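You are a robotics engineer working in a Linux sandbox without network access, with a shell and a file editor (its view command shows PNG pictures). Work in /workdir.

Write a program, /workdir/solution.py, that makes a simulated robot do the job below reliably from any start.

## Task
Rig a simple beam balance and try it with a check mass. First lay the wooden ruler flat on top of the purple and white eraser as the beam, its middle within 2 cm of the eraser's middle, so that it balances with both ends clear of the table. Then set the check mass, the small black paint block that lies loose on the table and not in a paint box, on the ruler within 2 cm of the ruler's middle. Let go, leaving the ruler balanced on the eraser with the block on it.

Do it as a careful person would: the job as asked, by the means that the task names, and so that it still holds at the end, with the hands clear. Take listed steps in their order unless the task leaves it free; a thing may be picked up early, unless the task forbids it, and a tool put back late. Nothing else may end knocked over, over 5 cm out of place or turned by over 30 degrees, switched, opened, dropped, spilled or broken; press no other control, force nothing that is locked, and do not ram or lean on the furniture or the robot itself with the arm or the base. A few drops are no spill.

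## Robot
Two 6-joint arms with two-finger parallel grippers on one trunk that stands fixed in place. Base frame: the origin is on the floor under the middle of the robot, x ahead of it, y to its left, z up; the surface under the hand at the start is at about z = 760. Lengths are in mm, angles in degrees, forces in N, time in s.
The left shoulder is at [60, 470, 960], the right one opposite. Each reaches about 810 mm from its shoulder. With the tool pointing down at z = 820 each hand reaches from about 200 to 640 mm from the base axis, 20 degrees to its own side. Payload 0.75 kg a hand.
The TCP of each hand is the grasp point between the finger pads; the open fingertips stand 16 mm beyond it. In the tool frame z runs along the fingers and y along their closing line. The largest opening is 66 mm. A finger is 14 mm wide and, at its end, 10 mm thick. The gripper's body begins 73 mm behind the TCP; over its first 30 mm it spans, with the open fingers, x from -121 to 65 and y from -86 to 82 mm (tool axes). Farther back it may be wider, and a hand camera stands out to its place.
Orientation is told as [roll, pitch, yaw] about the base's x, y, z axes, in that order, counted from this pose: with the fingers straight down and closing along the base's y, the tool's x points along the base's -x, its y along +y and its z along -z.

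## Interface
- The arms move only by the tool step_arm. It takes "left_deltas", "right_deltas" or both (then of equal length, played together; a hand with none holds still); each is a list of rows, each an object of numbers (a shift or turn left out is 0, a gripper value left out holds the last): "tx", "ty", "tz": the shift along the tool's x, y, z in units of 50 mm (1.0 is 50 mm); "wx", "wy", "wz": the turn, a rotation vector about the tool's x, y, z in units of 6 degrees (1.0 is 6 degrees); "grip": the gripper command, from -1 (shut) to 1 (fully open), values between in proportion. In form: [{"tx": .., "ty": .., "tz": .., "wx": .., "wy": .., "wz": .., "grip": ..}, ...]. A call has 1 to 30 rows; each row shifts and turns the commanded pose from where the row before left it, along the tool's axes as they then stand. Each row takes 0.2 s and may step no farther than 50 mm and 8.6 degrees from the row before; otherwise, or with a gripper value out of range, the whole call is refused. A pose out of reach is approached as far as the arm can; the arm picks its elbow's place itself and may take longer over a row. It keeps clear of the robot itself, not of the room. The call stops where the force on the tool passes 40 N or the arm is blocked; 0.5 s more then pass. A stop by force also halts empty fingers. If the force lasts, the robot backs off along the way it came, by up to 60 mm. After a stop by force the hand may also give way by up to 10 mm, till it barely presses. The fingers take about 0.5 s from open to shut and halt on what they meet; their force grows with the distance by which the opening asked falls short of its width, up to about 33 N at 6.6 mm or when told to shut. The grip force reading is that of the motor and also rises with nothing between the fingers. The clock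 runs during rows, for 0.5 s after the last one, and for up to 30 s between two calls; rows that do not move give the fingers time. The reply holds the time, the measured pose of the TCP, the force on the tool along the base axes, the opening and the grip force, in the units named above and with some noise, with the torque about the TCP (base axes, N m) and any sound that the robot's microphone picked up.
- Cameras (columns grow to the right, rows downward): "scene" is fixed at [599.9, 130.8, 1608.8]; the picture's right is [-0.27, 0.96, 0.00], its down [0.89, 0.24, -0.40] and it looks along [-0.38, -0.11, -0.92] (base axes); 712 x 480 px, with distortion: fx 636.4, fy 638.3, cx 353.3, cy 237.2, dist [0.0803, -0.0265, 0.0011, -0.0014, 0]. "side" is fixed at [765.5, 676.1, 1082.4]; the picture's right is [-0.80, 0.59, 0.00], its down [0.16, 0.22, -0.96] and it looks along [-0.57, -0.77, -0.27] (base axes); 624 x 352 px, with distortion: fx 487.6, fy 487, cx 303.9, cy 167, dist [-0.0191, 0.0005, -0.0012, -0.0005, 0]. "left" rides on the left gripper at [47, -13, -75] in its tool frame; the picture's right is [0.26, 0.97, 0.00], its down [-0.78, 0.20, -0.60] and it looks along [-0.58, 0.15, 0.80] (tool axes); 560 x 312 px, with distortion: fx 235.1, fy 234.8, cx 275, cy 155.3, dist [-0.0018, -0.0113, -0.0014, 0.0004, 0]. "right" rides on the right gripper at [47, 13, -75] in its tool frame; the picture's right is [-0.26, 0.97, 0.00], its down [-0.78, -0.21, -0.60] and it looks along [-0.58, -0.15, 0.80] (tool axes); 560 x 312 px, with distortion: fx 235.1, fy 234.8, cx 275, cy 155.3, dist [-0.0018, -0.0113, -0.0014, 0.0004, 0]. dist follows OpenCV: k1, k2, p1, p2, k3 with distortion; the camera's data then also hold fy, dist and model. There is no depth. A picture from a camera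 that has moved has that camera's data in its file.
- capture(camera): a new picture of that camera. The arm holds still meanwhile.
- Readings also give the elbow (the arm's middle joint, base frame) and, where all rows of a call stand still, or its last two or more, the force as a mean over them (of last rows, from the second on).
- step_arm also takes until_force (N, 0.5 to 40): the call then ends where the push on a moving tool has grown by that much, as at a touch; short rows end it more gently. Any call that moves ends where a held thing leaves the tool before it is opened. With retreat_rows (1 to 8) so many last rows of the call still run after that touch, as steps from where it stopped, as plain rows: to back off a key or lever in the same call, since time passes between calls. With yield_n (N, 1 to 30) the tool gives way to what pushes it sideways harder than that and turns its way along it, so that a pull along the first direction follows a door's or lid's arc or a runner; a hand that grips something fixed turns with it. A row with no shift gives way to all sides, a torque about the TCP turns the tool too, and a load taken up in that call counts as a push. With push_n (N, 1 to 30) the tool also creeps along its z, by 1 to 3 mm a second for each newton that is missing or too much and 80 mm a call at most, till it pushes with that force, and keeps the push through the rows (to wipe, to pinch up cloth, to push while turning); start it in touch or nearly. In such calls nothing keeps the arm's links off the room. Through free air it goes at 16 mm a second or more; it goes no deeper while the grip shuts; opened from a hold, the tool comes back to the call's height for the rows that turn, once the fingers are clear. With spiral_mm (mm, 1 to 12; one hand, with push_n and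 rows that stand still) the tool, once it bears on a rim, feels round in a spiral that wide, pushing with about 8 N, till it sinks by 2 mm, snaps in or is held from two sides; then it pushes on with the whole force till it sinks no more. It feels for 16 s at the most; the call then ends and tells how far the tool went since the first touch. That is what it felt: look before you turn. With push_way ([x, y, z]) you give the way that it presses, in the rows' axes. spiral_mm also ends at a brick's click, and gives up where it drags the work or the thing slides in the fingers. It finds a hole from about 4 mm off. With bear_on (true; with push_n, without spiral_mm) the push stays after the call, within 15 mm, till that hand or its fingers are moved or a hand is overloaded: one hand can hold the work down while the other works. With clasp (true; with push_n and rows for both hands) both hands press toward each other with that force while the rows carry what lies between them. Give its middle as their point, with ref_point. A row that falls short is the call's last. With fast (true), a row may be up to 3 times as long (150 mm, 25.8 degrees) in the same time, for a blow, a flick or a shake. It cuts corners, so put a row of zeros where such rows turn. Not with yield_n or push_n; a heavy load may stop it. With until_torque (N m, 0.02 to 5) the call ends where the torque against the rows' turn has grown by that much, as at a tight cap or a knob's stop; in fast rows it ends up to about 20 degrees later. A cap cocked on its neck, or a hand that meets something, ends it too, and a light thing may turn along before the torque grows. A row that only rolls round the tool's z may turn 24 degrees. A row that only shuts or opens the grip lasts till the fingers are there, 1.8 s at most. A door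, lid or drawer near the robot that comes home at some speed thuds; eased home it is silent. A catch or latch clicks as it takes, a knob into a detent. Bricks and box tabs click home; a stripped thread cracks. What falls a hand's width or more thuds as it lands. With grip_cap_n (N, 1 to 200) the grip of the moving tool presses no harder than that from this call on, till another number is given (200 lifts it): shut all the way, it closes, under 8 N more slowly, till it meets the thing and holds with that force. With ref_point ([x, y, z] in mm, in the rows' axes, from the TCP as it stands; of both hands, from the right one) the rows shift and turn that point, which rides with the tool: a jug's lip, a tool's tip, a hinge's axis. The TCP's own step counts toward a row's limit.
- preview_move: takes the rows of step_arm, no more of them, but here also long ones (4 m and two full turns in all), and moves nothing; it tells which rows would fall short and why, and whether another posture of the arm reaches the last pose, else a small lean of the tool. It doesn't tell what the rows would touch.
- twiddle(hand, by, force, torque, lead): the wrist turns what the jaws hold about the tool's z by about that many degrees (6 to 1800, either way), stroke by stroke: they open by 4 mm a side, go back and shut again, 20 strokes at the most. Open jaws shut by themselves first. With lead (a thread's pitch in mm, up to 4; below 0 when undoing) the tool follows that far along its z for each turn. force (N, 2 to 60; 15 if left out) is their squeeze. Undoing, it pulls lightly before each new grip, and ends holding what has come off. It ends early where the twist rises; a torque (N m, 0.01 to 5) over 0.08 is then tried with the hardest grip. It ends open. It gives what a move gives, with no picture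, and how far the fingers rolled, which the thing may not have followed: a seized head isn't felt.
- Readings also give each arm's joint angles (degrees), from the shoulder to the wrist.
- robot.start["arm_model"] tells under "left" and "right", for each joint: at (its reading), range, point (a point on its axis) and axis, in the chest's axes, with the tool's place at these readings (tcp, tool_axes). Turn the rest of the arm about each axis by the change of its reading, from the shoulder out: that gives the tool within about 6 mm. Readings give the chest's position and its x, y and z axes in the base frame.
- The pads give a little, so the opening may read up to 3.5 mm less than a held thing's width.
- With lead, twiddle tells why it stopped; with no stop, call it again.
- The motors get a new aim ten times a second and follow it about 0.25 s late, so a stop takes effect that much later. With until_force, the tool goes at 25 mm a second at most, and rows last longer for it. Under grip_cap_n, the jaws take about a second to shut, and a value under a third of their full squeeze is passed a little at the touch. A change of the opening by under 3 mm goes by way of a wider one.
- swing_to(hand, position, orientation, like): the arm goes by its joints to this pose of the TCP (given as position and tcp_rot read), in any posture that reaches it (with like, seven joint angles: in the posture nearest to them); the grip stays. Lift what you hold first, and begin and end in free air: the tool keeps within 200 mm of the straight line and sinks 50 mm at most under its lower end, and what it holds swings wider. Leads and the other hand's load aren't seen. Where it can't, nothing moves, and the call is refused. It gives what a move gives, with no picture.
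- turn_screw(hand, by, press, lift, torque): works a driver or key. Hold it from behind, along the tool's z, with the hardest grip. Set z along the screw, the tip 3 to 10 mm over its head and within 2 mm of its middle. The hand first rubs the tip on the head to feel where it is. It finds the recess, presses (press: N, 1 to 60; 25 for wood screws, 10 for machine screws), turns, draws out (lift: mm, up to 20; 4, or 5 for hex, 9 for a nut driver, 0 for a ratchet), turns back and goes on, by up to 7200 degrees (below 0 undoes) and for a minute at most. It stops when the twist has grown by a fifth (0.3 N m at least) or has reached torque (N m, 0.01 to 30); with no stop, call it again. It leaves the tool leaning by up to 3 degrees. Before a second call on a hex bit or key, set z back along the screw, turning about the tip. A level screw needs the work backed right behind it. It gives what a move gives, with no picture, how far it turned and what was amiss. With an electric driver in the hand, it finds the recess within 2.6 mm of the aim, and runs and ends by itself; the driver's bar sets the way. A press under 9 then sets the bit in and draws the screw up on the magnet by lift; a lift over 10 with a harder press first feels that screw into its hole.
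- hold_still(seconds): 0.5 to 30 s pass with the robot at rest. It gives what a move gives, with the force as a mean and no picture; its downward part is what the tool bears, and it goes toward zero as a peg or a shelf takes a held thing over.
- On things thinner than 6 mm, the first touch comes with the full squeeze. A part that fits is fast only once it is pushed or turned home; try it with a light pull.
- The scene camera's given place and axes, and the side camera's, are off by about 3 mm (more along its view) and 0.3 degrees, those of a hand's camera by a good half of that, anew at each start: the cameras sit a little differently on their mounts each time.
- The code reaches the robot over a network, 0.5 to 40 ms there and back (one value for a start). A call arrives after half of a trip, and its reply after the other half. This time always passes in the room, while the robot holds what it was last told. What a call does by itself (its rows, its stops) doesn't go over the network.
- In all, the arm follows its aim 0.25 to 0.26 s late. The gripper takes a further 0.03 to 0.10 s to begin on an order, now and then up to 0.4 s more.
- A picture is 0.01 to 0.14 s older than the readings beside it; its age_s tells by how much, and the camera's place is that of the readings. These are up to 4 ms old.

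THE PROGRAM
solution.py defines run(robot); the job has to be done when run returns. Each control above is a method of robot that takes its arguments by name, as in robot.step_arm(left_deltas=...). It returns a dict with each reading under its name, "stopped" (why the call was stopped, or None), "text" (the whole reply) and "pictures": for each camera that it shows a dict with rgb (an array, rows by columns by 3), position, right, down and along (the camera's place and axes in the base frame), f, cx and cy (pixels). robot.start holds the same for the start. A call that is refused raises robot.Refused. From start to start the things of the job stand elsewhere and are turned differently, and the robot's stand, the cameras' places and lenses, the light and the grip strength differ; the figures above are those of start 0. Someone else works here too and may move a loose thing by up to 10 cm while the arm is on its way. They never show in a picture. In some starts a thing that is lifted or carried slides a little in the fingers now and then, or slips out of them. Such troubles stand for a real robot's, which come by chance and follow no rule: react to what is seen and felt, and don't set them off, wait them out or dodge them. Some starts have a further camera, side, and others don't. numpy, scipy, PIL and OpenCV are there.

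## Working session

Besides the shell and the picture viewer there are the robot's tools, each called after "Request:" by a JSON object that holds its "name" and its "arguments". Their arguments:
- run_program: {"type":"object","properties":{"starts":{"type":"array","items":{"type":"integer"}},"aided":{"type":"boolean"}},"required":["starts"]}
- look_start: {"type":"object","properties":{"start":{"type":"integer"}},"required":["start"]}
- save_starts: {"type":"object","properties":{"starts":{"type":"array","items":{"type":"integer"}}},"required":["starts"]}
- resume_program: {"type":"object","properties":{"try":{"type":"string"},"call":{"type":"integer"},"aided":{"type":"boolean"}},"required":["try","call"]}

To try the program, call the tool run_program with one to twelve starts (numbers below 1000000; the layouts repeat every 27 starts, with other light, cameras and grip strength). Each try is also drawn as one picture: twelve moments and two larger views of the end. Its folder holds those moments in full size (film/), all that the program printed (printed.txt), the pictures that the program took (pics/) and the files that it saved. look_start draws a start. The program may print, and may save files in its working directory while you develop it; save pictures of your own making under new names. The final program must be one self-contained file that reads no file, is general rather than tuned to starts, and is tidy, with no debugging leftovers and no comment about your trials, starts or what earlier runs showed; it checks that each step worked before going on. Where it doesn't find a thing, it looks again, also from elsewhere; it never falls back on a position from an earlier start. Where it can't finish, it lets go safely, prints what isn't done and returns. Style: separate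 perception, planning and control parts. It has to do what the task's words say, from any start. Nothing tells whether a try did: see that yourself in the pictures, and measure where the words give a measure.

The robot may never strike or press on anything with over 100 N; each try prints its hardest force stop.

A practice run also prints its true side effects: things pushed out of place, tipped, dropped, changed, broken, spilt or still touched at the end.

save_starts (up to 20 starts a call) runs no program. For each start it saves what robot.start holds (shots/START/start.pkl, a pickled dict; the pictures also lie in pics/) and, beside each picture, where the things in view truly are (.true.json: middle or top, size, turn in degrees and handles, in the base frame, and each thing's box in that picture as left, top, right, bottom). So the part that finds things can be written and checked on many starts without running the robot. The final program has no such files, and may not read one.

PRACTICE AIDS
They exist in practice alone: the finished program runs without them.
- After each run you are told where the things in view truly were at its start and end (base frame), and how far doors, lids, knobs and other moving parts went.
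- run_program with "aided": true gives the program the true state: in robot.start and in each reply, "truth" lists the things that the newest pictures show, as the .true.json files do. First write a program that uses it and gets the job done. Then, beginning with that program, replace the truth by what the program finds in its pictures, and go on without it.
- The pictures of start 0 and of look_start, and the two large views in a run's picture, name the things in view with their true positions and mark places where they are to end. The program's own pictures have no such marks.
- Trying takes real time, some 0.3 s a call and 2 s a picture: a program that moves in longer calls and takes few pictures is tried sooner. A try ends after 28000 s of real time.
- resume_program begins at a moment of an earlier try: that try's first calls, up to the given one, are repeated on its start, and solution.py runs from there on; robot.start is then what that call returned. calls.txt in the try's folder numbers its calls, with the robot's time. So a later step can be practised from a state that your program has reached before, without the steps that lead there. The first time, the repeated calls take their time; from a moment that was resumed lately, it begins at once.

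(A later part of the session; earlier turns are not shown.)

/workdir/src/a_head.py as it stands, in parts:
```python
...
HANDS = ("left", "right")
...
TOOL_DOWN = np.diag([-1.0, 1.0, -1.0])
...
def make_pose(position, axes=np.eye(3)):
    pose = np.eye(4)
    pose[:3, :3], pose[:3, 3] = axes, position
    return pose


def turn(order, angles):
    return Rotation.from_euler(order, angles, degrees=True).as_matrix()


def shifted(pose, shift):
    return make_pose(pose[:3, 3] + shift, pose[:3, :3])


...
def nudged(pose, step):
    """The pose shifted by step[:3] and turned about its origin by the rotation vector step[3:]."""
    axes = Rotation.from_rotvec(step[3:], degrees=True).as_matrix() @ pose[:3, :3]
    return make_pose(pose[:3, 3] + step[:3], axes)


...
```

```bash
cd /workdir && cat src/c_planning.py src/d_control.py src/e_job.py dev/hooks.py dev/build.py
```

```text
# ======================================================================================== planning

TIPS_TO_WRIST = 216.0
WRIST_REACH = 586.0
PLATFORM_FRONT_X = 175.0
RELAY_COST = 8.0


@dataclass
class Grasp:
    """The hand's heading is `turn` from the thing's; it stands `offset` short of its middle and leans forward."""
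    hand: str
    turn: float
    offset: float
    lean: float

    def width(self, thing):
        return thing.size[1] if self.turn % 180 == 0 else thing.size[0]

    def tips_pose(self, thing):
        """Where the fingertips' midpoint is when they are level with the thing's underside."""
        position = [*(-self.offset * direction(self.turn)), -thing.size[2] / 2]
        return thing.pose @ make_pose(position, turn("yz", [-self.lean, self.turn]) @ TOOL_DOWN)


@dataclass
class Transfer:
    grasp: Grasp
    target: Thing
    support: str


def grasp_choices(kind):
    """Rows of turn, offset and lean, and how much each is disliked."""
    if kind == "ruler":
        axes = (0, 180), np.arange(-40, 41, 10), np.arange(-12, 13, 4)
    else:
        axes = (0, 90, 180, 270), (0,), np.arange(-15, 26, 5)
    rows = np.stack(np.meshgrid(*axes), axis=-1).reshape(-1, 3).astype(float)
    lean_cost = (rows[:, 2] / (6.0 if kind == "ruler" else 14.0)) ** 2
    return rows, (rows[:, 1] / 20) ** 2 + lean_cost + 0.3 * (rows[:, 0] % 180 != 0)


def points_about(xy, heading, local):
    """Points given along and across a heading, for any number of places; they get the last axis but one."""
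    along, across = direction(heading)[..., None, :], direction(heading + 90.0)[..., None, :]
    return xy[..., None, :] + local[..., :1] * along + local[..., 1:] * across


def footprint(kind):
    length, width, _ = SIZES[kind]
    return np.array([[x, y] for x in np.linspace(-length / 2, length / 2, int(length / 12) + 1)
                     for y in (-width / 2, width / 2)])


def closeness(clutter, name, points, near, far):
    """1 where the points come within `near` of something, falling to 0 at `far`."""
    return ramp(clutter.gap(name, points).min(axis=-1), far, near) ** 2


class Planner:
    """Chooses hand, grasp and heading for moving one thing, by way of the table if no hand reaches both ends.

    A place is a row of x, y and the thing's heading.
    """

    def __init__(self, clutter, kind):
        self.clutter, self.kind = clutter, kind
        self.others = [name for name in SIZES if name != kind]

    def hand_cost(self, hand, places, grasps, ignoring=()):
        """For every place and grasp: the cost of reaching it and of the room that the gripper needs."""
        turns, offsets, leans = grasps.T
        heading = wrap(places[:, 2:] + turns)
        tips = places[:, None, :2] - offsets[:, None] * direction(heading)
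        wrist = tips - (TIPS_TO_WRIST * np.sin(np.radians(leans)))[:, None] * direction(heading) - SHOULDERS[hand][:2]
        reach = np.hypot(np.linalg.norm(wrist, axis=-1), 60.0)
        roll = heading - np.degrees(np.arctan2(wrist[..., 1], wrist[..., 0]))
        cost = 3 * ramp(reach, WRIST_REACH - 35, WRIST_REACH) ** 2 + 4 * ramp(np.abs(heading), 70, 130) ** 2
        half_width = np.where(turns % 180 == 0, SIZES[self.kind][1], SIZES[self.kind][0]) / 2
        fingers = np.array([[x, y] for x in (-7, 7) for y in (-1, 1)]) * np.stack(
            [np.ones_like(turns), half_width + 18], axis=-1)[:, None]
        fingers = points_about(tips, heading, fingers)
        for name in ["low"] + [other for other in self.others if other not in ignoring]:
            cost += 12 * closeness(self.clutter, name, fingers, 0, 18)
        body = points_about(tips, heading, np.array([[120, 0], [60, -85], [60, 85], [-65, 0]]))
        cost += closeness(self.clutter, "tall", body, 0, 30)
        cost += 10 * ramp(body[..., 0].min(axis=-1), PLATFORM_FRONT_X + 10, PLATFORM_FRONT_X - 60) * (np.abs(leans) > 5)
        return np.where((reach > WRIST_REACH) | (np.abs(roll) > 162) | (np.abs(heading) > 130), np.inf, cost)

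    def lying_cost(self, places, ignoring=()):
        """How little room the thing would have at each place."""
        points = points_about(places[:, :2], places[:, 2], footprint(self.kind))
        cost = 1.5 * closeness(self.clutter, "doubtful", points, 0, 15)
        cost += 15 * closeness(self.clutter, "low", points, 0, 25) + 30 * closeness(self.clutter, "tall", points, 5, 35)
        for name in self.others:
            if name not in ignoring:
                cost += 30 * closeness(self.clutter, name, points, 0, 30) + 2 * closeness(self.clutter, name, points, 0, 80)
        return cost + 50 * ramp(points[..., 0].min(axis=-1), PLATFORM_FRONT_X + 35, PLATFORM_FRONT_X + 10)

    def carrying_cost(self, start, places, grasps):
        """For every place and grasp: the turn on the way there and what the thing would sweep over."""
        cost = np.zeros((len(places), len(grasps)))
        share = np.linspace(0.1, 0.9, 9)
        for grasp_turn in np.unique(grasps[:, 0]):
            swing = wrap(places[:, 2] + grasp_turn) - wrap(start[2] + grasp_turn)
            xy = start[:2] + share[:, None] * (places[:, None, :2] - start[:2])
            points = points_about(xy, start[2] + share * swing[:, None], footprint(self.kind)[[0, 1, -2, -1]])
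            points = points.reshape(len(places), -1, 2)
            swept = 20 * closeness(self.clutter, "tall", points, 5, 30)
            swept += 50 * ramp(points[..., 0].min(axis=-1), PLATFORM_FRONT_X + 25, PLATFORM_FRONT_X + 5)
            cost[:, grasps[:, 0] == grasp_turn] = (swept + (swing / 120) ** 2)[:, None]
        return cost

    def goal_places(self, support):
        """Centred on the support; lying along it gives the widest base to rest on."""
        headings = support.heading + np.arange(0.0, 360.0, 5.0)
        places = np.column_stack([np.tile(support.centre[:2], (len(headings), 1)), headings])
        cost = 2 * np.sin(np.radians(headings - support.heading)) ** 2
        return places, cost + self.lying_cost(places, ignoring=(support.kind, "eraser"))

    def table_places(self):
        """Places on the table between the arms, no nearer to its edge than things already lie."""
        nearest = np.clip(min(thing.centre[0] for thing in self.clutter.things.values()), 310, 350)
        axes = np.arange(nearest, 460, 15), np.arange(-150, 151, 15), np.arange(0, 360, 15)
        places = np.stack(np.meshgrid(*axes), axis=-1).reshape(-1, 3).astype(float)
        cost = RELAY_COST + self.lying_cost(places)
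        if self.kind == "ruler":
            cost += 2 * np.cos(np.radians(places[:, 2])) ** 2
        return places[cost < RELAY_COST + 20], cost[cost < RELAY_COST + 20]

    def plan(self, thing, support, held=None):
        """The next move of a thing toward its support, or just to a free place if that is None."""
        grasps, dislike = grasp_choices(self.kind)
        start = np.array([*thing.centre[:2], thing.heading])
        spots, spot_cost = self.table_places()
        options = []
        if support is None:
            spot_cost = spot_cost + 30 * closeness(self.clutter, self.kind, points_about(
                spots[:, :2], spots[:, 2], footprint(self.kind)), 0, 50)
        else:
            goals, goal_cost = self.goal_places(support)
            on_goal = (support.kind, "eraser")
            finish = {hand: (self.hand_cost(hand, goals, grasps, on_goal) + goal_cost[:, None]).min(axis=0) + dislike
                      for hand in HANDS}
            spot_cost = spot_cost + np.min([(self.hand_cost(hand, spots, grasps) + finish[hand]).min(axis=1)
                                            for hand in HANDS], axis=0)
            options.append((goals, goal_cost, on_goal, support.top, support.kind))
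        options.append((spots, spot_cost, (), TABLE_Z, "table"))

        if held is not None:
            grasps, dislike = np.array([[held.turn, held.offset, held.lean]]), np.zeros(1)
        best_cost, best = np.inf, None
        for hand in HANDS if held is None else (held.hand,):
            taking = dislike + (self.hand_cost(hand, start[None], grasps)[0] if held is None else 0.0)
            for places, place_cost, ignoring, level, name in options:
                cost = (taking + place_cost[:, None] + self.hand_cost(hand, places, grasps, ignoring)
                        + self.carrying_cost(start, places, grasps))
                if cost.size and cost.min() < best_cost:
                    place, grasp = np.unravel_index(cost.argmin(), cost.shape)
                    best_cost = cost.min()
                    best = Transfer(Grasp(hand, *grasps[grasp]),
                                    lying(self.kind, places[place], places[place, 2], level), name)
        self.cost = best_cost  # DEV
        return best


# ========================================================================================= control

PARKING = {"left": np.array([300.0, 510.0, 1000.0]), "right": np.array([300.0, -510.0, 1000.0])}
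TRAVEL_Z = TABLE_Z + 130.0


class Interrupted(Exception):
    """A step did not go as planned; the job looks again and takes it from there."""


def roll_pitch_yaw(pose):
    return Rotation.from_matrix(pose[:3, :3] @ TOOL_DOWN).as_euler("xyz", degrees=True)


def tcp_of(tips):
    return shifted(tips, -TCP_TO_TIPS * tips[:3, 2])


def row_between(start, end):
    """The step_arm row that takes the fingertips from one pose to another."""
    step = np.linalg.inv(tcp_of(start)) @ tcp_of(end)
    values = [*(step[:3, 3] / 50.0), *(Rotation.from_matrix(step[:3, :3]).as_rotvec(degrees=True) / 6.0)]
    return dict(zip(("tx", "ty", "tz", "wx", "wy", "wz"), map(float, values)))


class Arm:
    """One arm, steered by the pose of the midpoint of its fingertips in the scene camera's map."""

    def __init__(self, robot, hand):
        self.robot, self.hand = robot, hand
        self.error = np.zeros(6)
        self.located_at = None
        self.holding = False
        self._note(robot.start)

    def _note(self, reply):
        tcp = make_pose(reply[f"{self.hand}_position"], turn("xyz", reply[f"{self.hand}_tcp_rot"]) @ TOOL_DOWN)
        self.reading = shifted(tcp, TCP_TO_TIPS * tcp[:3, 2])
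        self.gap = reply[f"{self.hand}_finger_gap"]
        self.support = reply.get(f"{self.hand}_mean force", reply[f"{self.hand}_ft_force"])[2]

    @property
    def pose(self):
        return nudged(self.reading, self.error)

    def play(self, rows):
        for first in range(0, len(rows), 30):
            reply = self.robot.step_arm(**{f"{self.hand}_deltas": rows[first:first + 30]})
            self._note(reply)
            dev_step(self, reply, len(rows))  # DEV
            if reply["stopped"]:
                raise Interrupted(f"the {self.hand} hand was stopped: {reply['stopped']}")
            if self.holding and self.gap < 6.0:
                raise Interrupted(f"the {self.hand} hand has lost its load")

    def move(self, goal, stride=35.0):
        """One smooth straight move. The soft joints leave the hand up to a centimetre off."""
        start, goal = self.reading, nudged(goal, -self.error)
        shift, swing = goal[:3, 3] - start[:3, 3], roll_pitch_yaw(goal) - roll_pitch_yaw(start)
        count = int(1.5 * max(np.linalg.norm(shift) / stride, np.linalg.norm(swing) / (stride / 5))) + 1
        share = np.linspace(0.0, 1.0, count + 1)
        path = [make_pose(start[:3, 3] + s * shift, turn("xyz", roll_pitch_yaw(start) + s * swing) @ TOOL_DOWN)
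                for s in share * share * (3 - 2 * share)]
        self.play([row_between(a, b) for a, b in zip(path, path[1:])] + [{}])

    def is_at(self, goal, tolerance):
        return (np.linalg.norm(goal[:3, 3] - self.pose[:3, 3]) < tolerance
                and np.linalg.norm(rotation_between(self.pose, goal)) < 0.3 + 0.3 * tolerance)

    def settle(self, goal, tolerance, stride=20.0):
        """Move, then make up for what the joints' friction and sag leave."""
        for _ in range(6):
            if self.is_at(goal, tolerance):
                return
            self.move(goal, stride)
        if not self.is_at(goal, tolerance + 6.0):
            raise Interrupted(f"the {self.hand} hand cannot get where it should")

    def travel(self, goal):
        """Go up, across and down, clear of everything on the table."""
        level = max(TRAVEL_Z, goal[2, 3])
        if np.linalg.norm(goal[:2, 3] - self.pose[:2, 3]) > 60:
            if self.pose[2, 3] < TRAVEL_Z - 25:
                self.move(shifted(self.pose, [0, 0, TRAVEL_Z - self.pose[2, 3]]))
            self.move(shifted(goal, [0, 0, level - goal[2, 3]]))
        self.move(goal)

    def park(self):
        if np.linalg.norm(self.pose[:3, 3] - PARKING[self.hand]) > 40:
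            self.travel(make_pose(PARKING[self.hand], TOOL_DOWN))

    def step_along(self, line, rise):
        """A small step up or down that also steers back onto the vertical through a pose."""
        self.move(shifted(line, [0, 0, self.pose[2, 3] + rise - line[2, 3]]))

    def rise(self, height):
        """Lift straight up. Small steps keep the hand from swerving while the joints' friction turns round."""
        line = self.pose
        for _ in range(14):
            risen = self.pose[2, 3] - line[2, 3]
            if risen > min(height, 6.0):
                break
            self.step_along(line, 3.0)
        if height > 6.0:
            self.move(shifted(line, [0, 0, height]), stride=15.0)

    def touch_down(self, goal, beyond):
        """Sink until something bears the hand, at most `beyond` below the goal. Returns whether it does."""
        lag, least = 0.0, np.inf
        while self.pose[2, 3] > goal[2, 3] - beyond:
            before = self.pose[2, 3]
            least = min(least, self.support)
            self.step_along(goal, -1.5)
            lag = max(0.0, lag + 1.5 - (before - self.pose[2, 3]) - 0.3)
            if lag > 2.0 and self.support > 0.0:
                return True
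        return False

    def set_opening(self, opening, rows=1):
        if opening > 0:
            self.holding = False
        openings = np.linspace(self.gap, opening, rows + 1)[1:]
        self.play([{"grip": float(np.clip(2 * value / FULL_OPENING - 1, -1, 1))} for value in openings] + [{}, {}])

    def look(self, scene, things):
        """Take a picture, and learn from it how far the hand truly is from its reading."""
        reply = self.robot.capture(camera=self.hand)
        view = View(reply["pictures"][self.hand])
        mount = np.linalg.inv(self.reading) @ view.pose
        view.pose = self.pose @ mount
        view.mark_off_table(things)
        near = self.located_at is not None and np.linalg.norm(self.reading[:3] - self.located_at[:3]) < 50
        view.located = locate_camera(view, scene, near)
        if view.located:
            true = view.pose @ np.linalg.inv(mount)
            self.error = np.concatenate([true[:3, 3] - self.reading[:3, 3], rotation_between(self.reading, true)])
            self.located_at = self.reading
        dev_look(self, reply, view, things)  # DEV
        return view


# ============================================================================================= job

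ON_TABLE = (5.0, 5.0, 0.01, 0.01, 0.01, 8.0)
ANY_LEVEL = (6.0, 6.0, 8.0, 1.0, 3.0, 4.0)
IN_HAND = (8.0, 1.5, 4.0, 0.5, 3.0, 1.5)
CARRY_HEIGHT = 38.0


class Job:
    def __init__(self, robot):
        self.robot = robot
        self.arms = {hand: Arm(robot, hand) for hand in HANDS}
        self.scene = None
        self.things = {}
        self.last_view = None

    def scene_view(self):
        reply = self.robot.capture(camera="scene")
        dev_scene(reply)  # DEV
        return View(reply["pictures"]["scene"])

    def survey(self):
        for arm in self.arms.values():
            arm.park()
        self.scene = self.scene_view()
        for kind in SIZES:
            found = find_thing(self.scene, kind)
            if found is not None:
                self.things[kind], shares = fit_thing([self.scene], found, ON_TABLE)
                dev_thing("survey", self.things[kind], shares, self.scene.score)  # DEV
        self.scene.mark_off_table(self.things.values())

    def confirm(self, arm, kind):
        view = arm.look(self.scene, self.things.values())
        thing, shares = fit_thing([self.scene, view], self.things[kind], ANY_LEVEL if kind == "ruler" else ON_TABLE)
        dev_thing("confirm", thing, shares)  # DEV
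        if shares[1] < 0.5:
            raise Interrupted(f"the {kind} is no longer where it was")
        return thing

    def pick(self, kind, grasp):
        arm = self.arms[grasp.hand]
        thing = self.things[kind]
        arm.travel(shifted(grasp.tips_pose(thing), [0, 0, 70]))
        thing = self.confirm(arm, kind)
        arm.set_opening(grasp.width(thing) + 24)
        for height in (38.0, thing.size[2] + 10):
            arm.settle(shifted(grasp.tips_pose(thing), [0, 0, height]), 2.5)
        thing = self.confirm(arm, kind)
        arm.settle(shifted(grasp.tips_pose(thing), [0, 0, 8.0]), 1.5)
        if not arm.touch_down(grasp.tips_pose(thing), 8.0):
            raise Interrupted("no touch")
        thing = self.confirm(arm, kind)
        arm.set_opening(0.0, rows=4)
        if abs(arm.gap - grasp.width(thing) + 1.5) > 4.0:
            raise Interrupted(f"the fingers have missed the {kind}")
        arm.holding = True
        hold = np.linalg.inv(arm.pose) @ thing.pose
        hold[1, 3] = 0.0
        dev_hold(hold)  # DEV
        arm.rise(CARRY_HEIGHT)
        return hold

    def put(self, transfer, hold):
        arm, target = self.arms[transfer.grasp.hand], transfer.target
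        goal = target.pose @ np.linalg.inv(hold)
        above = [0, 0, TABLE_Z + CARRY_HEIGHT - target.bottom]
        arm.settle(shifted(arm.pose, [0, 0, goal[2, 3] + above[2] - arm.pose[2, 3]]), 4.0)
        arm.move(shifted(goal, above), stride=20.0)
        others = [thing for kind, thing in self.things.items() if kind != target.kind]
        for height in (above[2], 10.0):
            arm.settle(shifted(goal, [0, 0, height]), 2.5)
            view = arm.look(self.scene, others + [Thing(target.kind, arm.pose @ hold)])
            if target.kind == "ruler":
                held, shares = fit_thing([view], Thing("ruler", arm.pose @ hold), IN_HAND)
                dev_thing("held", held, shares)  # DEV
                dev_hold(np.linalg.inv(arm.pose) @ held.pose)  # DEV
            goal = target.pose @ np.linalg.inv(hold)
        arm.settle(shifted(goal, [0, 0, 5.0]), 1.5)
        touched = arm.touch_down(goal, 6.0)
        print("   touched", touched, arm.pose[:3, 3] - goal[:3, 3])  # DEV
        arm.look(self.scene, others + [Thing(target.kind, arm.pose @ hold)])  # DEV
        arm.set_opening(arm.gap + 10, rows=3)
        arm.set_opening(arm.gap + 16, rows=2)
        arm.rise(55.0)
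        arm.set_opening(FULL_OPENING)
        self.last_view = arm.look(self.scene, others + [target])

    def back_off(self):
        for arm in self.arms.values():
            arm.set_opening(FULL_OPENING)
            if arm.pose[2, 3] < TABLE_Z + 40:
                arm.rise(50.0)

    def run(self):
        todo = [("ruler", "eraser"), ("block", "ruler")]
        for _ in range(7):
            self.survey()
            if len(todo) == 1:
                self.things["ruler"] = beam
            if not todo:
                return
            kind, support = todo[0]
            transfer = Planner(Clutter(self.scene, self.things), kind).plan(self.things[kind], self.things[support])
            print("PLAN", kind, transfer.grasp, transfer.support, transfer.target.centre, transfer.target.heading)  # DEV
            try:
                self.put(transfer, self.pick(kind, transfer.grasp))
                if transfer.support != "table":
                    todo.pop(0)
                    beam = transfer.target
            except Interrupted as reason:
                print("INTERRUPTED", reason)
                self.back_off()


def run(robot):
    try:  # DEV
        Job(robot).run()
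    finally:  # DEV
        dev_save()  # DEV


import pickle
np.set_printoptions(suppress=True, linewidth=220, precision=1, floatmode='fixed')
DEV_LOG = []
DEV_NAMES = {'ruler': 'ruler', 'eraser': 'eraser', 'lamp black paint pan': 'block'}
DEV_LAST = {}
def dev_truth(reply):
    for t in reply.get('truth', []) or []:
        if t['name'] in DEV_NAMES and t['centre'][1] < 480:
            v = (t['centre'], t['yaw'], t['tilt'])
            if DEV_LAST.get(t['name']) != v:
                DEV_LAST[t['name']] = v; print('      TRUE', DEV_NAMES[t['name']], *v)
def dev_step(arm, reply, n):
    print('   .', arm.hand[0], reply['time_s'], 'n', n, arm.pose[:3, 3], roll_pitch_yaw(arm.pose), 'F', reply[arm.hand + '_ft_force'], 'T', reply[arm.hand + '_torque'], 'gap', arm.gap, reply[arm.hand + '_finger_force'], reply['stopped'] or '', [l for l in reply['text'].split('\n') if 'sound' in l or 'heard' in l or 'short' in l] or '')
    dev_truth(reply)
def dev_look(arm, reply, view, things):
    print('  LOOK', len(DEV_LOG), arm.hand, view.located, view.quality, 'err', arm.error, 'at', arm.pose[:3, 3])
    dev_truth(reply)
    DEV_LOG.append(dict(cam=arm.hand, pic=dict(reply['pictures'][arm.hand]), truth=reply.get('truth'), pose=view.pose, tips=arm.pose, reading=arm.reading, gap=arm.gap, things=[(t.kind, t.pose) for t in things], holding=arm.holding))
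def dev_scene(reply):
    print('  SCENE', len(DEV_LOG)); dev_truth(reply)
    DEV_LOG.append(dict(cam='scene', pic=dict(reply['pictures']['scene']), truth=reply.get('truth')))
def dev_thing(tag, thing, shares, *more):
    print('  ', tag.upper(), thing.kind, thing.centre, f'hd {thing.heading:.1f} tilt {thing.tilt:.1f}', [round(float(s), 2) for s in shares], *[round(m, 2) for m in more])
def dev_hold(hold):
    print('   HOLD', hold[:3, 3], Rotation.from_matrix(hold[:3, :3]).as_euler('xyz', degrees=True))
def dev_save():
    pickle.dump(DEV_LOG, open('log.pkl', 'wb'))
import glob, sys, re
s=''.join(open(f).read() for f in sorted(glob.glob('/workdir/src/*.py')))
if 'final' in sys.argv:
    s=s.replace("    try:  # DEV\n        Job(robot).run()\n","    Job(robot).run()\n")
    s=''.join(l for l in s.splitlines(True) if not l.rstrip().endswith('# DEV'))
else: s+=open('/workdir/dev/hooks.py').read()
open('/workdir/solution.py','w').write(s); compile(s,'solution.py','exec')
```

```bash
cd /workdir && ls runs/ runs/004_start22 && cat runs/004_start22/printed.txt | cut -c1-190 | head -150
```

```text
runs/:
003_start0
004_start22

runs/004_start22:
calls.txt
film
film.png
log.pkl
pics
printed.txt
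solution.py
   . l 4.0 n 17 [301.0 508.8 999.1] [-1.0  0.0 -0.2] F [7.2, 0.0, 6.0] T [0.05, 0.46, 0.01] gap 66.2 0.2  
      TRUE ruler [297.0, 112.0, 761.0] -106.0 0
      TRUE eraser [431.0, 89.0, 766.0] -107.0 0
      TRUE block [486.0, -142.0, 765.0] -149.0 0
      TRUE eraser [600.0, 650.0, 766.0] -60.0 0
   . l 4.9 n 2 [300.4 510.6 998.8] [-0.2  0.2  0.3] F [7.1, 2.4, 1.0] T [-0.1, -0.18, -0.03] gap 66.2 0.1  
      TRUE eraser [431.0, 89.0, 766.0] -107.0 0
      TRUE eraser [600.0, 650.0, 766.0] -60.0 0
   . r 8.8 n 17 [ 300.8 -509.7  998.8] [1.0 0.4 0.0] F [11.2, -0.8, 6.2] T [-0.03, 0.36, -0.06] gap 66.3 0.0  
      TRUE eraser [431.0, 89.0, 766.0] -107.0 0
      TRUE eraser [600.0, 650.0, 766.0] -60.0 0
   . r 9.8 n 2 [ 300.6 -510.2  998.5] [0.4 0.3 0.0] F [12.9, -4.0, 6.1] T [0.16, 0.31, 0.03] gap 66.3 0.2  
      TRUE eraser [431.0, 89.0, 766.0] -107.0 0
      TRUE eraser [600.0, 650.0, 766.0] -60.0 0
  SCENE 0
      TRUE eraser [431.0, 89.0, 766.0] -107.0 0
      TRUE eraser [600.0, 650.0, 766.0] -60.0 0
   SURVEY ruler [295.3 114.6 761.5] hd 73.3 tilt 0.0 [1.0] 0.93
   SURVEY eraser [430.8  91.6 766.0] hd -108.3 tilt 0.0 [1.0] 0.83
   SURVEY block [ 482.4 -139.2  765.0] hd 121.2 tilt 0.0 [1.0] 0.81
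PLAN ruler Grasp(hand='left', turn=np.float64(0.0), offset=np.float64(0.0), lean=np.float64(0.0)) eraser [430.8  91.6 773.5] 71.70469329213222
   . l 20.8 n 19 [294.2 122.7 886.0] [-0.1 -0.9 72.8] F [-9.4, 14.2, -2.1] T [-0.13, -0.22, -0.1] gap 66.2 0.1  
      TRUE eraser [431.0, 89.0, 766.0] -107.0 0
   . l 22.1 n 4 [298.7 108.2 835.9] [-0.7 -0.1 73.3] F [1.5, -4.4, 6.4] T [0.41, 0.14, -0.08] gap 66.2 0.0  
  LOOK 1 left True (np.float64(0.75), np.float64(0.07), 2) err [-8.4 -0.5  3.4 -3.9  2.6  6.0] at [290.2 107.6 839.3]
   CONFIRM ruler [295.5 114.6 760.4] hd 73.4 tilt 0.6 [1.0, 1.0]
   . l 25.2 n 3 [288.8 107.7 838.3] [ 1.1  4.4 79.5] F [-1.0, 1.0, 3.0] T [0.05, -0.07, -0.02] gap 57.7 0.1  
   . l 26.7 n 5 [295.2 115.3 796.5] [ 0.7  0.2 74.0] F [2.3, -2.9, 5.8] T [0.28, 0.27, 0.1] gap 57.7 0.0  
   . l 27.8 n 3 [295.6 114.7 772.6] [ 0.4 -0.2 73.1] F [4.0, -3.3, 5.0] T [0.36, 0.24, 0.05] gap 57.7 0.0  
  LOOK 2 left True (np.float64(0.79), np.float64(0.09), 2) err [-8.2  0.8  2.1 -3.7  2.2  6.6] at [295.8 116.1 771.3]
   CONFIRM ruler [295.6 114.6 760.2] hd 73.5 tilt 0.6 [1.0, 1.0]
   . l 29.7 n 2 [292.0 117.9 763.4] [ 1.3 -0.7 73.2] F [-8.3, 12.0, 4.3] T [0.26, 0.02, -0.03] gap 57.7 0.2  
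   . l 30.6 n 2 [295.4 113.4 765.3] [ 0.5 -0.3 73.6] F [-9.2, 13.4, 3.1] T [-0.25, -0.09, 0.01] gap 57.7 0.0  
   . l 31.5 n 2 [295.6 113.1 765.4] [ 0.5 -0.3 73.6] F [-5.6, 6.9, 1.8] T [-0.4, -0.16, -0.01] gap 57.7 0.0  
   . l 32.4 n 2 [295.7 113.8 765.4] [ 0.6 -0.4 73.6] F [-2.1, 2.9, -1.7] T [-0.41, -0.16, -0.01] gap 57.7 0.0  
   . l 33.3 n 2 [296.2 114.9 765.3] [ 0.7 -0.3 73.0] F [0.8, -2.6, -0.7] T [-0.05, -0.15, -0.03] gap 57.7 0.1  
   . l 34.2 n 2 [296.1 115.0 765.2] [ 0.7 -0.3 73.6] F [5.9, -7.9, -2.7] T [-0.08, 0.03, 0.06] gap 57.7 0.0  
   . l 35.1 n 2 [296.0 115.2 765.2] [ 0.7 -0.3 73.6] F [5.7, -8.4, -1.7] T [0.17, 0.19, 0.05] gap 57.7 0.1  
   . l 36.0 n 2 [296.7 114.6 764.9] [ 0.2 -0.5 73.7] F [6.1, -9.4, 0.1] T [0.31, 0.29, 0.07] gap 57.7 0.1  
  LOOK 3 left True (np.float64(0.78), np.float64(0.12), 0) err [-8.2  0.8  2.2 -3.7  2.2  6.6] at [296.7 114.6 765.0]
   CONFIRM ruler [295.5 114.6 760.4] hd 73.4 tilt 0.4 [1.0, 1.0]
   . l 38.3 n 6 [295.9 114.6 764.9] [ 0.2 -0.5 73.8] F [3.2, -4.1, 0.2] T [0.19, 0.17, 0.09] gap 0.2 23.4  
      TRUE ruler [300.0, 111.0, 761.0] -106.0 0
INTERRUPTED the fingers have missed the ruler
   . l 39.8 n 3 [295.5 114.3 764.9] [ 0.3 -0.4 73.8] F [0.4, -2.0, -0.3] T [-0.21, -0.19, -0.09] gap 65.8 0.1  
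      TRUE ruler [299.0, 111.0, 761.0] -106.0 0
   . l 40.7 n 2 [294.9 115.9 764.9] [ 0.7 -0.6 73.8] F [-0.9, 2.0, -4.3] T [-0.35, -0.28, -0.09] gap 65.8 0.1  
   . l 41.6 n 2 [294.6 115.7 765.0] [ 0.6 -0.7 73.6] F [6.1, -8.6, -5.8] T [0.0, 0.08, 0.12] gap 65.8 0.1  
   . l 42.5 n 2 [294.5 115.5 765.1] [ 0.6 -0.6 73.7] F [3.5, -5.6, -6.8] T [0.05, -0.06, -0.05] gap 65.8 0.1  
   . l 43.4 n 2 [295.6 114.3 768.3] [ 0.2 -0.5 73.7] F [4.4, -7.2, -6.0] T [-0.05, 0.02, 0.02] gap 65.8 0.0  
   . l 44.4 n 2 [295.7 113.7 771.0] [ 0.0 -0.3 73.8] F [5.6, -9.6, -8.5] T [-0.23, -0.22, -0.05] gap 65.8 0.2  
   . l 46.1 n 6 [293.6 117.1 813.0] [ 0.6 -0.7 73.9] F [-1.2, 2.9, -9.7] T [-0.39, -0.32, -0.04] gap 65.8 0.2  
   . r 47.2 n 3 [ 299.1 -509.8  998.3] [0.3 0.0 0.1] F [2.5, -0.5, -0.8] T [0.02, 0.04, 0.03] gap 66.3 0.0  
   . l 48.7 n 5 [293.7 117.2 888.8] [ 0.6 -0.7 73.9] F [-1.2, 2.3, -9.8] T [-0.29, -0.32, -0.06] gap 65.8 0.1  
   . l 53.0 n 19 [296.4 509.1 998.2] [-2.4 -0.3  0.2] F [-7.1, -2.0, -9.1] T [0.14, -0.42, 0.0] gap 65.8 0.1  
      TRUE eraser [600.0, 650.0, 766.0] -60.0 0
   . l 53.9 n 2 [ 299.5  509.9 1002.0] [-0.0 -0.4  0.1] F [-8.5, 0.7, -7.7] T [-0.07, -0.15, -0.03] gap 65.8 0.0  
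      TRUE eraser [431.0, 89.0, 766.0] -107.0 0
      TRUE eraser [600.0, 650.0, 766.0] -60.0 0
  SCENE 4
      TRUE eraser [431.0, 89.0, 766.0] -107.0 0
      TRUE eraser [600.0, 650.0, 766.0] -60.0 0
   SURVEY ruler [297.3 113.9 761.5] hd 73.4 tilt 0.0 [1.0] 0.95
   SURVEY eraser [430.8  91.6 766.0] hd -108.1 tilt 0.0 [1.0] 0.83
   SURVEY block [ 482.4 -139.2  765.0] hd 120.5 tilt 0.0 [1.0] 0.82
PLAN ruler Grasp(hand='left', turn=np.float64(0.0), offset=np.float64(0.0), lean=np.float64(0.0)) eraser [430.8  91.6 773.5] 71.90076638751884
   . l 67.2 n 19 [300.6 117.8 887.6] [-0.1 -1.0 73.1] F [-8.6, 15.2, -2.7] T [-0.45, -0.17, -0.04] gap 65.8 0.1  
      TRUE eraser [431.0, 89.0, 766.0] -107.0 0
   . l 68.6 n 4 [301.6 110.6 837.5] [-0.6  0.1 73.3] F [3.2, -3.5, 6.1] T [0.41, 0.13, -0.05] gap 65.8 0.1  
  LOOK 5 left True (np.float64(0.86), np.float64(0.03), 2) err [-9.7 -0.1  2.2 -4.0  2.6  5.8] at [300.0 109.6 837.4]
   CONFIRM ruler [297.6 114.0 760.4] hd 73.5 tilt 0.7 [1.0, 1.0]
   . l 72.6 n 3 [297.9 109.7 835.8] [ 0.1  0.9 72.8] F [1.3, -2.2, 3.9] T [0.31, 0.04, 0.02] gap 57.8 0.2  
   . l 73.9 n 4 [298.0 113.6 796.2] [ 0.5 -0.0 73.3] F [3.0, -4.1, 5.7] T [0.32, 0.26, 0.05] gap 57.8 0.0  
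   . l 75.0 n 3 [297.6 113.1 772.4] [ 0.9 -0.1 73.6] F [1.6, -4.9, 5.6] T [0.35, 0.29, 0.07] gap 57.8 0.0  
  LOOK 6 left True (np.float64(0.79), np.float64(0.09), 2) err [-8.2  0.8  2.1 -3.7  2.2  6.5] at [299.1 114.0 772.4]
   CONFIRM ruler [297.7 113.9 760.2] hd 73.5 tilt 0.4 [1.0, 1.0]
   . l 77.0 n 2 [299.0 114.1 766.4] [ 0.2 -0.4 74.2] F [2.7, -4.5, 5.3] T [0.35, 0.26, 0.12] gap 57.8 0.1  
   . l 77.9 n 2 [297.6 114.8 764.5] [ 0.4 -0.3 73.4] F [2.4, -3.5, 6.1] T [0.42, 0.15, 0.01] gap 57.8 0.1  
   . l 78.8 n 2 [296.7 115.7 762.1] [ 0.6 -0.4 73.4] F [-0.4, 2.6, 6.6] T [0.21, 0.09, 0.09] gap 57.8 0.0  
   . l 79.8 n 2 [297.1 115.3 762.2] [ 0.5 -0.5 73.6] F [-10.4, 17.1, 9.7] T [-0.48, -0.38, 0.08] gap 57.1 0.0  
   . l 80.8 n 2 [297.3 115.0 762.1] [ 0.5 -0.5 73.9] F [-8.1, 15.2, 13.3] T [0.25, -0.13, 0.02] gap 56.9 0.0  
  LOOK 7 left True (np.float64(0.79), np.float64(0.13), 0) err [-7.9  1.0  2.3 -3.6  2.1  6.6] at [297.6 115.3 762.2]
   CONFIRM ruler [297.8 113.9 760.2] hd 73.5 tilt 0.6 [1.0, 1.0]
   . l 83.2 n 6 [299.0 113.3 762.0] [ 0.1 -0.3 73.5] F [-2.1, 6.5, 11.3] T [0.35, 0.45, 0.09] gap 33.1 31.1  
      TRUE ruler [302.0, 110.0, 761.0] -106.0 0
   HOLD [-0.3  0.0  1.8] [-179.6    0.0  180.0]
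   . l 84.1 n 2 [299.0 113.1 761.9] [ 0.1 -0.3 73.5] F [-2.4, 7.5, 8.1] T [0.01, 0.18, 0.06] gap 33.1 31.0  
   . l 85.1 n 2 [299.0 113.1 761.9] [ 0.1 -0.3 73.5] F [2.9, -1.4, 2.2] T [-0.32, -0.05, -0.01] gap 33.1 30.5  
      TRUE ruler [302.0, 109.0, 761.0] -106.0 0
   . l 86.0 n 2 [298.9 113.2 761.9] [ 0.1 -0.3 73.5] F [5.5, -5.3, -0.7] T [-0.45, -0.13, -0.06] gap 33.1 30.8  
      TRUE ruler [302.0, 110.0, 762.0] -106.0 0
   . l 86.9 n 2 [297.4 115.1 762.1] [ 0.6 -0.6 73.5] F [0.8, -1.1, -3.1] T [-0.45, -0.34, -0.05] gap 33.1 31.1  
      TRUE ruler [300.0, 111.0, 762.0] -106.0 0
   . l 87.8 n 2 [296.8 115.3 762.0] [ 0.8 -0.6 73.5] F [0.4, -3.1, -5.9] T [-0.26, -0.22, -0.06] gap 33.1 30.8  
      TRUE ruler [300.0, 111.0, 762.0] -106.0 1
   . l 88.7 n 2 [297.8 114.8 762.1] [ 0.4 -0.6 73.4] F [3.7, -6.0, -6.7] T [0.06, 0.12, 0.07] gap 33.1 30.8  
      TRUE ruler [301.0, 111.0, 762.0] -106.0 0
   . l 89.6 n 2 [298.4 114.7 762.5] [ 0.3 -0.6 73.3] F [2.6, -4.6, -7.4] T [-0.07, 0.09, 0.06] gap 33.1 30.9  
      TRUE ruler [301.0, 111.0, 762.0] -107.0 0
   . l 90.5 n 2 [299.2 113.2 766.9] [-0.0 -0.3 73.6] F [6.7, -10.6, -6.9] T [0.38, 0.08, -0.08] gap 33.1 30.9  
      TRUE ruler [302.0, 109.0, 766.0] -106.0 0
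   . l 91.5 n 2 [299.1 112.9 769.6] [-0.0 -0.2 73.6] F [1.6, -3.3, -9.7] T [-0.32, -0.3, -0.1] gap 33.1 30.8  
      TRUE ruler [302.0, 109.0, 769.0] -106.0 1
   . l 93.0 n 5 [297.2 115.9 798.8] [ 0.2 -0.4 73.6] F [-1.7, 3.5, -10.0] T [-0.33, -0.28, -0.07] gap 33.1 31.3  
      TRUE ruler [299.0, 111.0, 799.0] -107.0 0
   . l 95.9 n 12 [432.7  83.3 816.9] [-1.8  1.2 72.2] F [-16.9, 18.2, -0.2] T [-0.22, -0.35, -0.01] gap 33.1 30.9  
      TRUE ruler [436.0, 79.0, 817.0] -109.0 4
   . l 97.0 n 3 [432.7  88.4 804.9] [-0.6  0.4 71.7] F [-7.4, 6.3, 2.3] T [-0.19, -0.07, 0.08] gap 33.1 30.8  
      TRUE ruler [436.0, 85.0, 805.0] -110.0 2
   . l 97.9 n 2 [429.9  92.3 799.5] [-0.1 -0.0 71.6] F [7.4, -8.6, 2.8] T [0.27, 0.37, 0.04] gap 33.1 30.7  
      TRUE ruler [434.0, 88.0, 800.0] -110.0 2
  LOOK 8 left True (np.float64(0.9), np.float64(0.06), 2) err [-7.8  0.5  2.7 -4.8  2.0  5.0] at [430.0  91.8 800.0]
   HELD ruler [432.4  93.4 798.1] hd 70.0 tilt 1.8 [1.0]
   HOLD [-2.4 -1.7  1.9] [-179.7   -0.8  180.0]
   . l 100.2 n 3 [432.0  94.2 787.4] [-0.6  0.0 71.9] F [-2.2, 3.0, 3.0] T [0.27, 0.35, 0.07] gap 33.1 31.1  
      TRUE ruler [435.0, 91.0, 787.0] -108.0 1
   . l 101.1 n 2 [429.8  93.4 783.5] [-0.3 -0.1 71.8] F [-9.6, 10.0, 3.8] T [0.28, 0.37, 0.05] gap 33.1 30.6  
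      TRUE ruler [433.0, 90.0, 783.0] -108.0 1
   . l 102.0 n 2 [430.9  91.1 783.2] [-0.5 -0.1 71.8] F [-16.8, 18.8, 1.5] T [-0.36, -0.23, -0.03] gap 33.1 30.9  
      TRUE ruler [434.0, 88.0, 782.0] -108.0 1
  LOOK 9 left True (np.float64(0.83), np.float64(0.07), 0) err [-8.1  1.0  2.3 -4.7  1.9  5.1] at [430.7  91.6 782.7]
   HELD ruler [432.5  91.9 781.7] hd 71.9 tilt 0.7 [1.0]
   HOLD [-0.8 -1.7  1.1] [-179.6   -0.8  180.0]
   . l 103.3 n 2 [431.0  90.3 781.4] [-0.6 -0.1 71.9] F [-17.3, 18.4, 1.9] T [-0.38, -0.25, -0.06] gap 33.1 31.2  
      TRUE ruler [435.0, 87.0, 781.0] -108.0 1
   . l 104.2 n 2 [431.0  90.2 781.4] [-0.6  0.0 71.9] F [-5.9, 5.7, 3.3] T [0.08, 0.19, 0.04] gap 33.1 31.3  
   . l 105.1 n 2 [431.0  90.3 781.2] [-0.6 -0.1 71.9] F [-5.6, 5.4, 2.5] T [-0.05, -0.1, 0.02] gap 33.1 30.6  
   . l 106.1 n 2 [431.4  90.7 780.9] [-0.7  0.0 72.0] F [1.6, -3.2, 4.5] T [0.39, 0.25, 0.03] gap 33.1 30.6  
   . l 107.0 n 2 [431.0  91.0 779.7] [-0.4  0.1 71.9] F [2.1, -3.1, 3.2] T [0.01, -0.15, -0.05] gap 33.1 31.0  
      TRUE ruler [435.0, 87.0, 779.0] -108.0 1
   . l 107.9 n 2 [431.1  91.4 779.4] [-0.4  0.1 72.0] F [0.3, -1.0, 3.7] T [0.21, 0.1, 0.01] gap 33.1 30.0  
      TRUE ruler [435.0, 88.0, 779.0] -108.0 1
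   . l 108.8 n 2 [430.8  91.6 777.7] [-0.3  0.1 71.9] F [2.7, -2.8, 4.6] T [0.35, 0.2, 0.04] gap 33.1 30.9  
      TRUE ruler [435.0, 88.0, 777.0] -108.0 1
   . l 109.7 n 2 [431.5  92.1 775.0] [-0.6  0.1 71.9] F [6.6, -6.7, 4.5] T [0.27, 0.36, 0.05] gap 33.1 30.7  
      TRUE ruler [435.0, 88.0, 775.0] -108.0 1
   . l 110.6 n 2 [430.8  92.1 773.7] [-0.6  0.0 72.0] F [-4.1, 5.4, 4.1] T [0.08, 0.19, 0.02] gap 33.1 31.1  
      TRUE ruler [435.0, 88.0, 774.0] -108.0 1
   . l 111.5 n 2 [430.7  91.9 773.6] [-0.6  0.0 71.8] F [1.7, -1.4, 6.9] T [0.4, 0.29, 0.1] gap 33.1 31.1  
      TRUE ruler [435.0, 88.0, 773.0] -108.0 1
   . l 112.4 n 2 [430.8  91.6 773.3] [-0.5  0.0 71.8] F [-15.4, 17.6, 5.2] T [-0.2, -0.38, -0.05] gap 33.1 30.8  
   . l 113.3 n 2 [430.9  91.0 773.2] [-0.5  0.1 71.9] F [-11.0, 13.3, 8.5] T [0.22, 0.04, 0.01] gap 33.1 31.3  
      TRUE ruler [435.0, 87.0, 773.0] -108.0 0
   touched True [ 0.2 -0.3 -2.1]
  LOOK 10 left True (np.float64(0.85), np.float64(0.11), 0) err [-7.4  0.8  2.4 -4.7  2.1  5.2] at [431.6  90.8 773.4]
   . l 115.4 n 5 [428.8  89.2 767.4] [-0.0 -0.2 71.9] F [-7.9, 9.0, 3.4] T [-0.13, -0.2, -0.02] gap 43.0 0.1  
      TRUE eraser [431.0, 88.0, 766.0] -107.0 0
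   . l 117.1 n 4 [428.0  90.7 766.3] [ 0.4 -0.4 71.8] F [-15.0, 16.0, 2.9] T [-0.31, -0.33, -0.04] gap 59.0 0.1  
   . l 118.0 n 2 [427.7  90.7 766.9] [ 0.5 -0.5 71.9] F [-2.7, 1.6, 2.5] T [0.34, 0.16, -0.01] gap 59.0 0.1  
   . l 118.9 n 2 [427.7  90.6 766.9] [ 0.6 -0.5 71.9] F [-10.2, 10.8, -0.1] T [-0.25, -0.34, -0.09] gap 59.0 0.1  
```

```bash
cd /workdir && python3 -c "
import pickle,json
s=pickle.load(open('shots/22/start.pkl','rb'))
print([k for k in s])
print(json.dumps(s['arm_model'])[:2500])
for k in s:
    if 'joint' in k or 'chest' in k or 'position' in k or 'rot' in k: print(k,s[k])
"; head -20 runs/004_start22/calls.txt | cut -c1-250; cat dev/load.py
```

```text
['stopped', 'text', 'time_s', 'left_position', 'left_tcp_rot', 'left_ft_force', 'left_torque', 'left_finger_gap', 'left_finger_force', 'left_joint angles', 'left_elbow', 'right_position', 'right_tcp_rot', 'right_ft_force', 'right_torque', 'right_finger_gap', 'right_finger_force', 'right_joint angles', 'right_elbow', 'chest position', 'chest axes', 'pictures', 'arm_model']
{"left": {"at": [51.19, 13.18, 0.0, 76.05, 0.1, 91.62, 51.1], "range": [[-175.0, 175.0], [-104.0, 70.0], [0.0, 0.0], [2.0, 178.0], [-175.0, 175.0], [-105.0, 126.0], [-175.0, 175.0]], "point": [[60.0, 470.0, -48.1], [60.0, 470.0, 0.0], [60.0, 470.0, 0.0], [139.2, 371.5, 278.5], [264.6, 215.7, 281.2], [327.2, 137.8, 282.6], [326.1, 138.9, 177.8]], "axis": [[0.0, 0.0, -1.0], [0.7792, 0.6268, 0.0], [0.0, 0.0, 0.0], [0.7792, 0.6268, 0.0], [-0.6267, 0.7791, -0.0134], [0.7792, 0.6267, -0.0018], [0.0107, -0.0104, 0.9999]], "slides": [false, false, false, false, false, false, false], "tcp": [325.2, 139.8, 82.8], "tool_axes": [[-1.0, 0.0007, 0.0099], [0.0008, 0.9999, 0.0104], [-0.0099, 0.0104, -0.9999]]}, "right": {"at": [50.82, 11.11, 0.0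, 79.45, 0.06, 90.08, 50.66], "range": [[-175.0, 175.0], [-104.0, 70.0], [0.0, 0.0], [2.0, 178.0], [-175.0, 175.0], [-105.0, 126.0], [-175.0, 175.0]], "point": [[60.0, -470.0, -48.0], [60.0, -470.0, 0.0], [60.0, -470.0, 0.0], [133.4, -379.9, 282.9], [259.8, -224.9, 280.9], [323.0, -147.4, 280.0], [322.2, -148.2, 175.2]], "axis": [[0.0, 0.0, 1.0], [-0.7751, 0.6318, 0.0], [0.0, 0.0, 0.0], [-0.7751, 0.6318, 0.0], [0.6318, 0.7751, -0.0098], [-0.7751, 0.6318, 0.0011], [-0.008, -0.008, -0.9999]], "slides": [false, false, false, false, false, false, false], "tcp": [321.5, -149.0, 80.2], "tool_axes": [[-1.0, -0.0018, 0.0072], [-0.0019, 1.0, -0.008], [-0.0072, -0.008, -0.9999]]}}
left_position [325.2, 139.7, 1042.6]
left_tcp_rot [0.6, 0.6, 0.0]
left_joint angles [51.2, 13.2, 0.0, 76.0, 0.1, 91.6, 51.1]
right_position [321.6, -149.1, 1040.3]
right_tcp_rot [-0.5, 0.4, 0.1]
right_joint angles [50.8, 11.1, 0.0, 79.4, 0.1, 90.1, 50.7]
chest position [0.1, -0.3, 960.1]
chest axes [[1.0, 0.0, 0.0], [0.0, 1.0, 0.0], [0.0, 0.0, 1.0]]
1 4.0 s step_arm
2 4.9 s step_arm
3 8.8 s step_arm
4 9.8 s step_arm
5 9.8 s capture
6 20.8 s step_arm
7 22.1 s step_arm
8 22.2 s capture
9 25.2 s step_arm
10 26.7 s step_arm
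11 27.8 s step_arm
12 27.8 s capture
13 29.7 s step_arm
14 30.6 s step_arm
15 31.5 s step_arm
16 32.4 s step_arm
17 33.3 s step_arm
18 34.2 s step_arm
19 35.1 s step_arm
20 36.0 s step_arm
import glob, pickle, json, sys, time, numpy as np
np.set_printoptions(suppress=True,linewidth=220,precision=2)
exec(''.join(open(f).read() for f in sorted(glob.glob('/workdir/src/*.py'))))
NAMES={'ruler':'ruler','eraser':'eraser','block':'lamp black paint pan'}
def true_things(lst):
    t={x['name']:x for x in lst}; out={}
    for k,n in NAMES.items():
        if n in t:
            out[k]=lying(k,t[n]['centre'],t[n]['yaw']+(90 if k=='block' else 0),t[n]['foot_top_z'][0]); out[k].raw=t[n]
    return out
```

```bash
cd /workdir && cat src/a_head.py > solution.py && cat >> solution.py <<'EOF'
import pickle
def row_of(a,b):
    step=np.linalg.inv(a)@b
    v=[*(step[:3,3]/50),*(Rotation.from_matrix(step[:3,:3]).as_rotvec(degrees=True)/6)]
    return dict(zip(("tx","ty","tz","wx","wy","wz"),map(float,v)))
def rpy(p): return Rotation.from_matrix(p[:3,:3]@TOOL_DOWN).as_euler('xyz',degrees=True)
def run(robot):
    log=[]; rng=np.random.default_rng(1)
    def tcp(r,h): return make_pose(r[h+'_position'],turn('xyz',r[h+'_tcp_rot'])@TOOL_DOWN)
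    cmd={h:tcp(robot.start,h) for h in HANDS}
    def go(h,goal,tag,stride=25,tail=1):
        a=cmd[h]; sh=goal[:3,3]-a[:3,3]; sw=rpy(goal)-rpy(a)
        n=int(1.5*max(np.linalg.norm(sh)/stride,np.linalg.norm(sw)/(stride/5)))+1
        s=np.linspace(0,1,n+1); s=s*s*(3-2*s)
        path=[make_pose(a[:3,3]+x*sh,turn('xyz',rpy(a)+x*sw)@TOOL_DOWN) for x in s]
        r=robot.step_arm(**{h+'_deltas':[row_of(p,q) for p,q in zip(path,path[1:])]+[{}]*tail})
        cmd[h]=goal
        log.append(dict(hand=h,tag=tag,cmd=goal,reply={k:v for k,v in r.items() if k not in('pictures','truth')}))
    for h,p,o in (('left',(430,90,860),(0,0,70)),('left',(300,200,830),(0,0,-20)),('right',(480,-140,850),(0,-20,30))):
        base=make_pose(p,turn('xyz',o)@TOOL_DOWN)
        go(h,base,'far',35)
        go(h,base,'still',35,4)
        for dz in [-2]*8+[2]*14+[-2]*12:
            go(h,shifted(cmd[h],[0,0,dz]),'z')
        for i in range(30):
            go(h,nudged(base,rng.normal(size=6)*[5,5,7,1,1,1]),'rand')
        if h=='left' and p[0]==300: go(h,make_pose((300,510,1000),TOOL_DOWN),'park',35)
    pickle.dump((robot.start['arm_model'],{k:v for k,v in robot.start.items() if k!='pictures'},log),open('log.pkl','wb'))
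EOF
```

```text
(no output)
```

Request:
{"name": "run_program", "arguments": {"starts": [22,5], "aided": true}}

```text
start 22: the program ran to its end; ended at 200 s after 199 calls; force stops 0; side effects: none; picture: runs/005_start22/film.png
truly, at the start (base frame, mm): ruler middle [297.0, 112.0, 761.0], turned -106.0 degrees; eraser middle [431.0, 89.0, 766.0], turned -107.0 degrees; lamp black paint pan middle [486.0, -142.0, 765.0], turned -149.0 degrees; dryer heat switch middle [653.0, -195.0, 801.0], slid to 16.0 (shut 0.0, open 16.0); dryer speed switch middle [672.0, -199.0, 805.0], slid to -0.0 (shut 0.0, open 16.0); wide wash brush middle [600.0, 280.0, 765.0], turned 78.0 degrees
truly, at the end (base frame, mm): ruler middle [297.0, 112.0, 761.0], turned -106.0 degrees; eraser middle [431.0, 89.0, 766.0], turned -107.0 degrees; lamp black paint pan middle [486.0, -142.0, 765.0], turned -149.0 degrees; dryer heat switch middle [653.0, -195.0, 801.0], slid to 16.0 (shut 0.0, open 16.0); dryer speed switch middle [672.0, -199.0, 805.0], slid to -0.0 (shut 0.0, open 16.0); hair dryer middle [706.0, -154.0, 806.0], turned -114.0 degrees; dryer filter lid middle [726.0, -286.0, 807.0], turned to -0.0 degrees (shut 0.0, open 110.0); flat brush middle [790.0, -168.0, 764.0], turned 3.0 degrees; brain painting middle [815.0, -17.0, 761.0]; pencil middle [600.0, 480.0, 764.0], turned -78.0 degrees; round brush middle [865.0, -200.0, 764.0], turned 8.0 degrees; detail brush middle [863.0, -209.0, 763.0], turned 10.0 degrees; eraser middle [600.0, 650.0, 766.0], turned -60.0 degrees; stiff bristle brush middle [780.0, -410.0, 765.0], turned -15.0 degrees; pen middle [650.0, 470.0, 765.0], turned -85.0 degrees; wide wash brush middle [600.0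, 280.0, 765.0], turned 78.0 degrees
truly, parts that move: dryer heat switch slides from 0 (shut) to 16 (open) mm: 16 at the start, 16 to 16 on the way, 16 at the end; dryer speed switch slides from 0 (shut) to 16 (open) mm: -0 at the start, -0 to -0 on the way, -0 at the end; cool shot button slides from 0 (shut) to 4 (open) mm: -0 at the start, -0 to -0 on the way, -0 at the end; dryer filter lid turns from 0 (shut) to 110 (open) degrees: -0 at the start, -0 to -0 on the way, -0 at the end

start 5: the program ran to its end; ended at 203 s after 199 calls; force stops 0; side effects: none; picture: runs/005_start5/film.png
truly, at the start (base frame, mm): ruler middle [321.0, 130.0, 761.0], turned 85.0 degrees; eraser middle [466.0, 97.0, 766.0], turned 39.0 degrees; lamp black paint pan middle [332.0, -111.0, 765.0], turned 127.0 degrees; wide wash brush middle [600.0, 230.0, 765.0], turned 78.0 degrees; dryer heat switch middle [652.0, -245.0, 801.0], slid to 16.0 (shut 0.0, open 16.0); pencil middle [600.0, 430.0, 764.0], turned -78.0 degrees; dryer speed switch middle [672.0, -249.0, 805.0], slid to -0.0 (shut 0.0, open 16.0); white painting panel middle [725.0, 235.0, 765.0], turned -86.0 degrees; pen middle [650.0, 420.0, 765.0], turned -85.0 degrees; cool shot button middle [705.0, -239.0, 791.0], slid to -0.0 (shut 0.0, open 4.0)
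truly, at the end (base frame, mm): ruler middle [321.0, 130.0, 761.0], turned 85.0 degrees; eraser middle [466.0, 97.0, 766.0], turned 39.0 degrees; lamp black paint pan middle [332.0, -111.0, 765.0], turned 127.0 degrees; cool shot button middle [705.0, -239.0, 791.0], slid to -0.0 (shut 0.0, open 4.0); hair dryer middle [706.0, -205.0, 806.0], turned -114.0 degrees; dryer filter lid middle [725.0, -336.0, 807.0], turned to -0.0 degrees (shut 0.0, open 110.0); flat brush middle [790.0, -219.0, 764.0], turned 3.0 degrees; brain painting middle [815.0, -67.0, 761.0]; pencil middle [600.0, 430.0, 764.0], turned -78.0 degrees; eraser middle [600.0, 600.0, 766.0], turned -60.0 degrees; wide wash brush middle [600.0, 230.0, 765.0], turned 78.0 degrees; pen middle [650.0, 420.0, 765.0], turned -85.0 degrees
truly, parts that move: dryer heat switch slides from 0 (shut) to 16 (open) mm: 16 at the start, 16 to 16 on the way, 16 at the end; dryer speed switch slides from 0 (shut) to 16 (open) mm: -0 at the start, -0 to -0 on the way, -0 at the end; cool shot button slides from 0 (shut) to 4 (open) mm: -0 at the start, -0 to -0 on the way, -0 at the end; dryer filter lid turns from 0 (shut) to 110 (open) degrees: -0 at the start, -0 to -0 on the way, -0 at the end
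```

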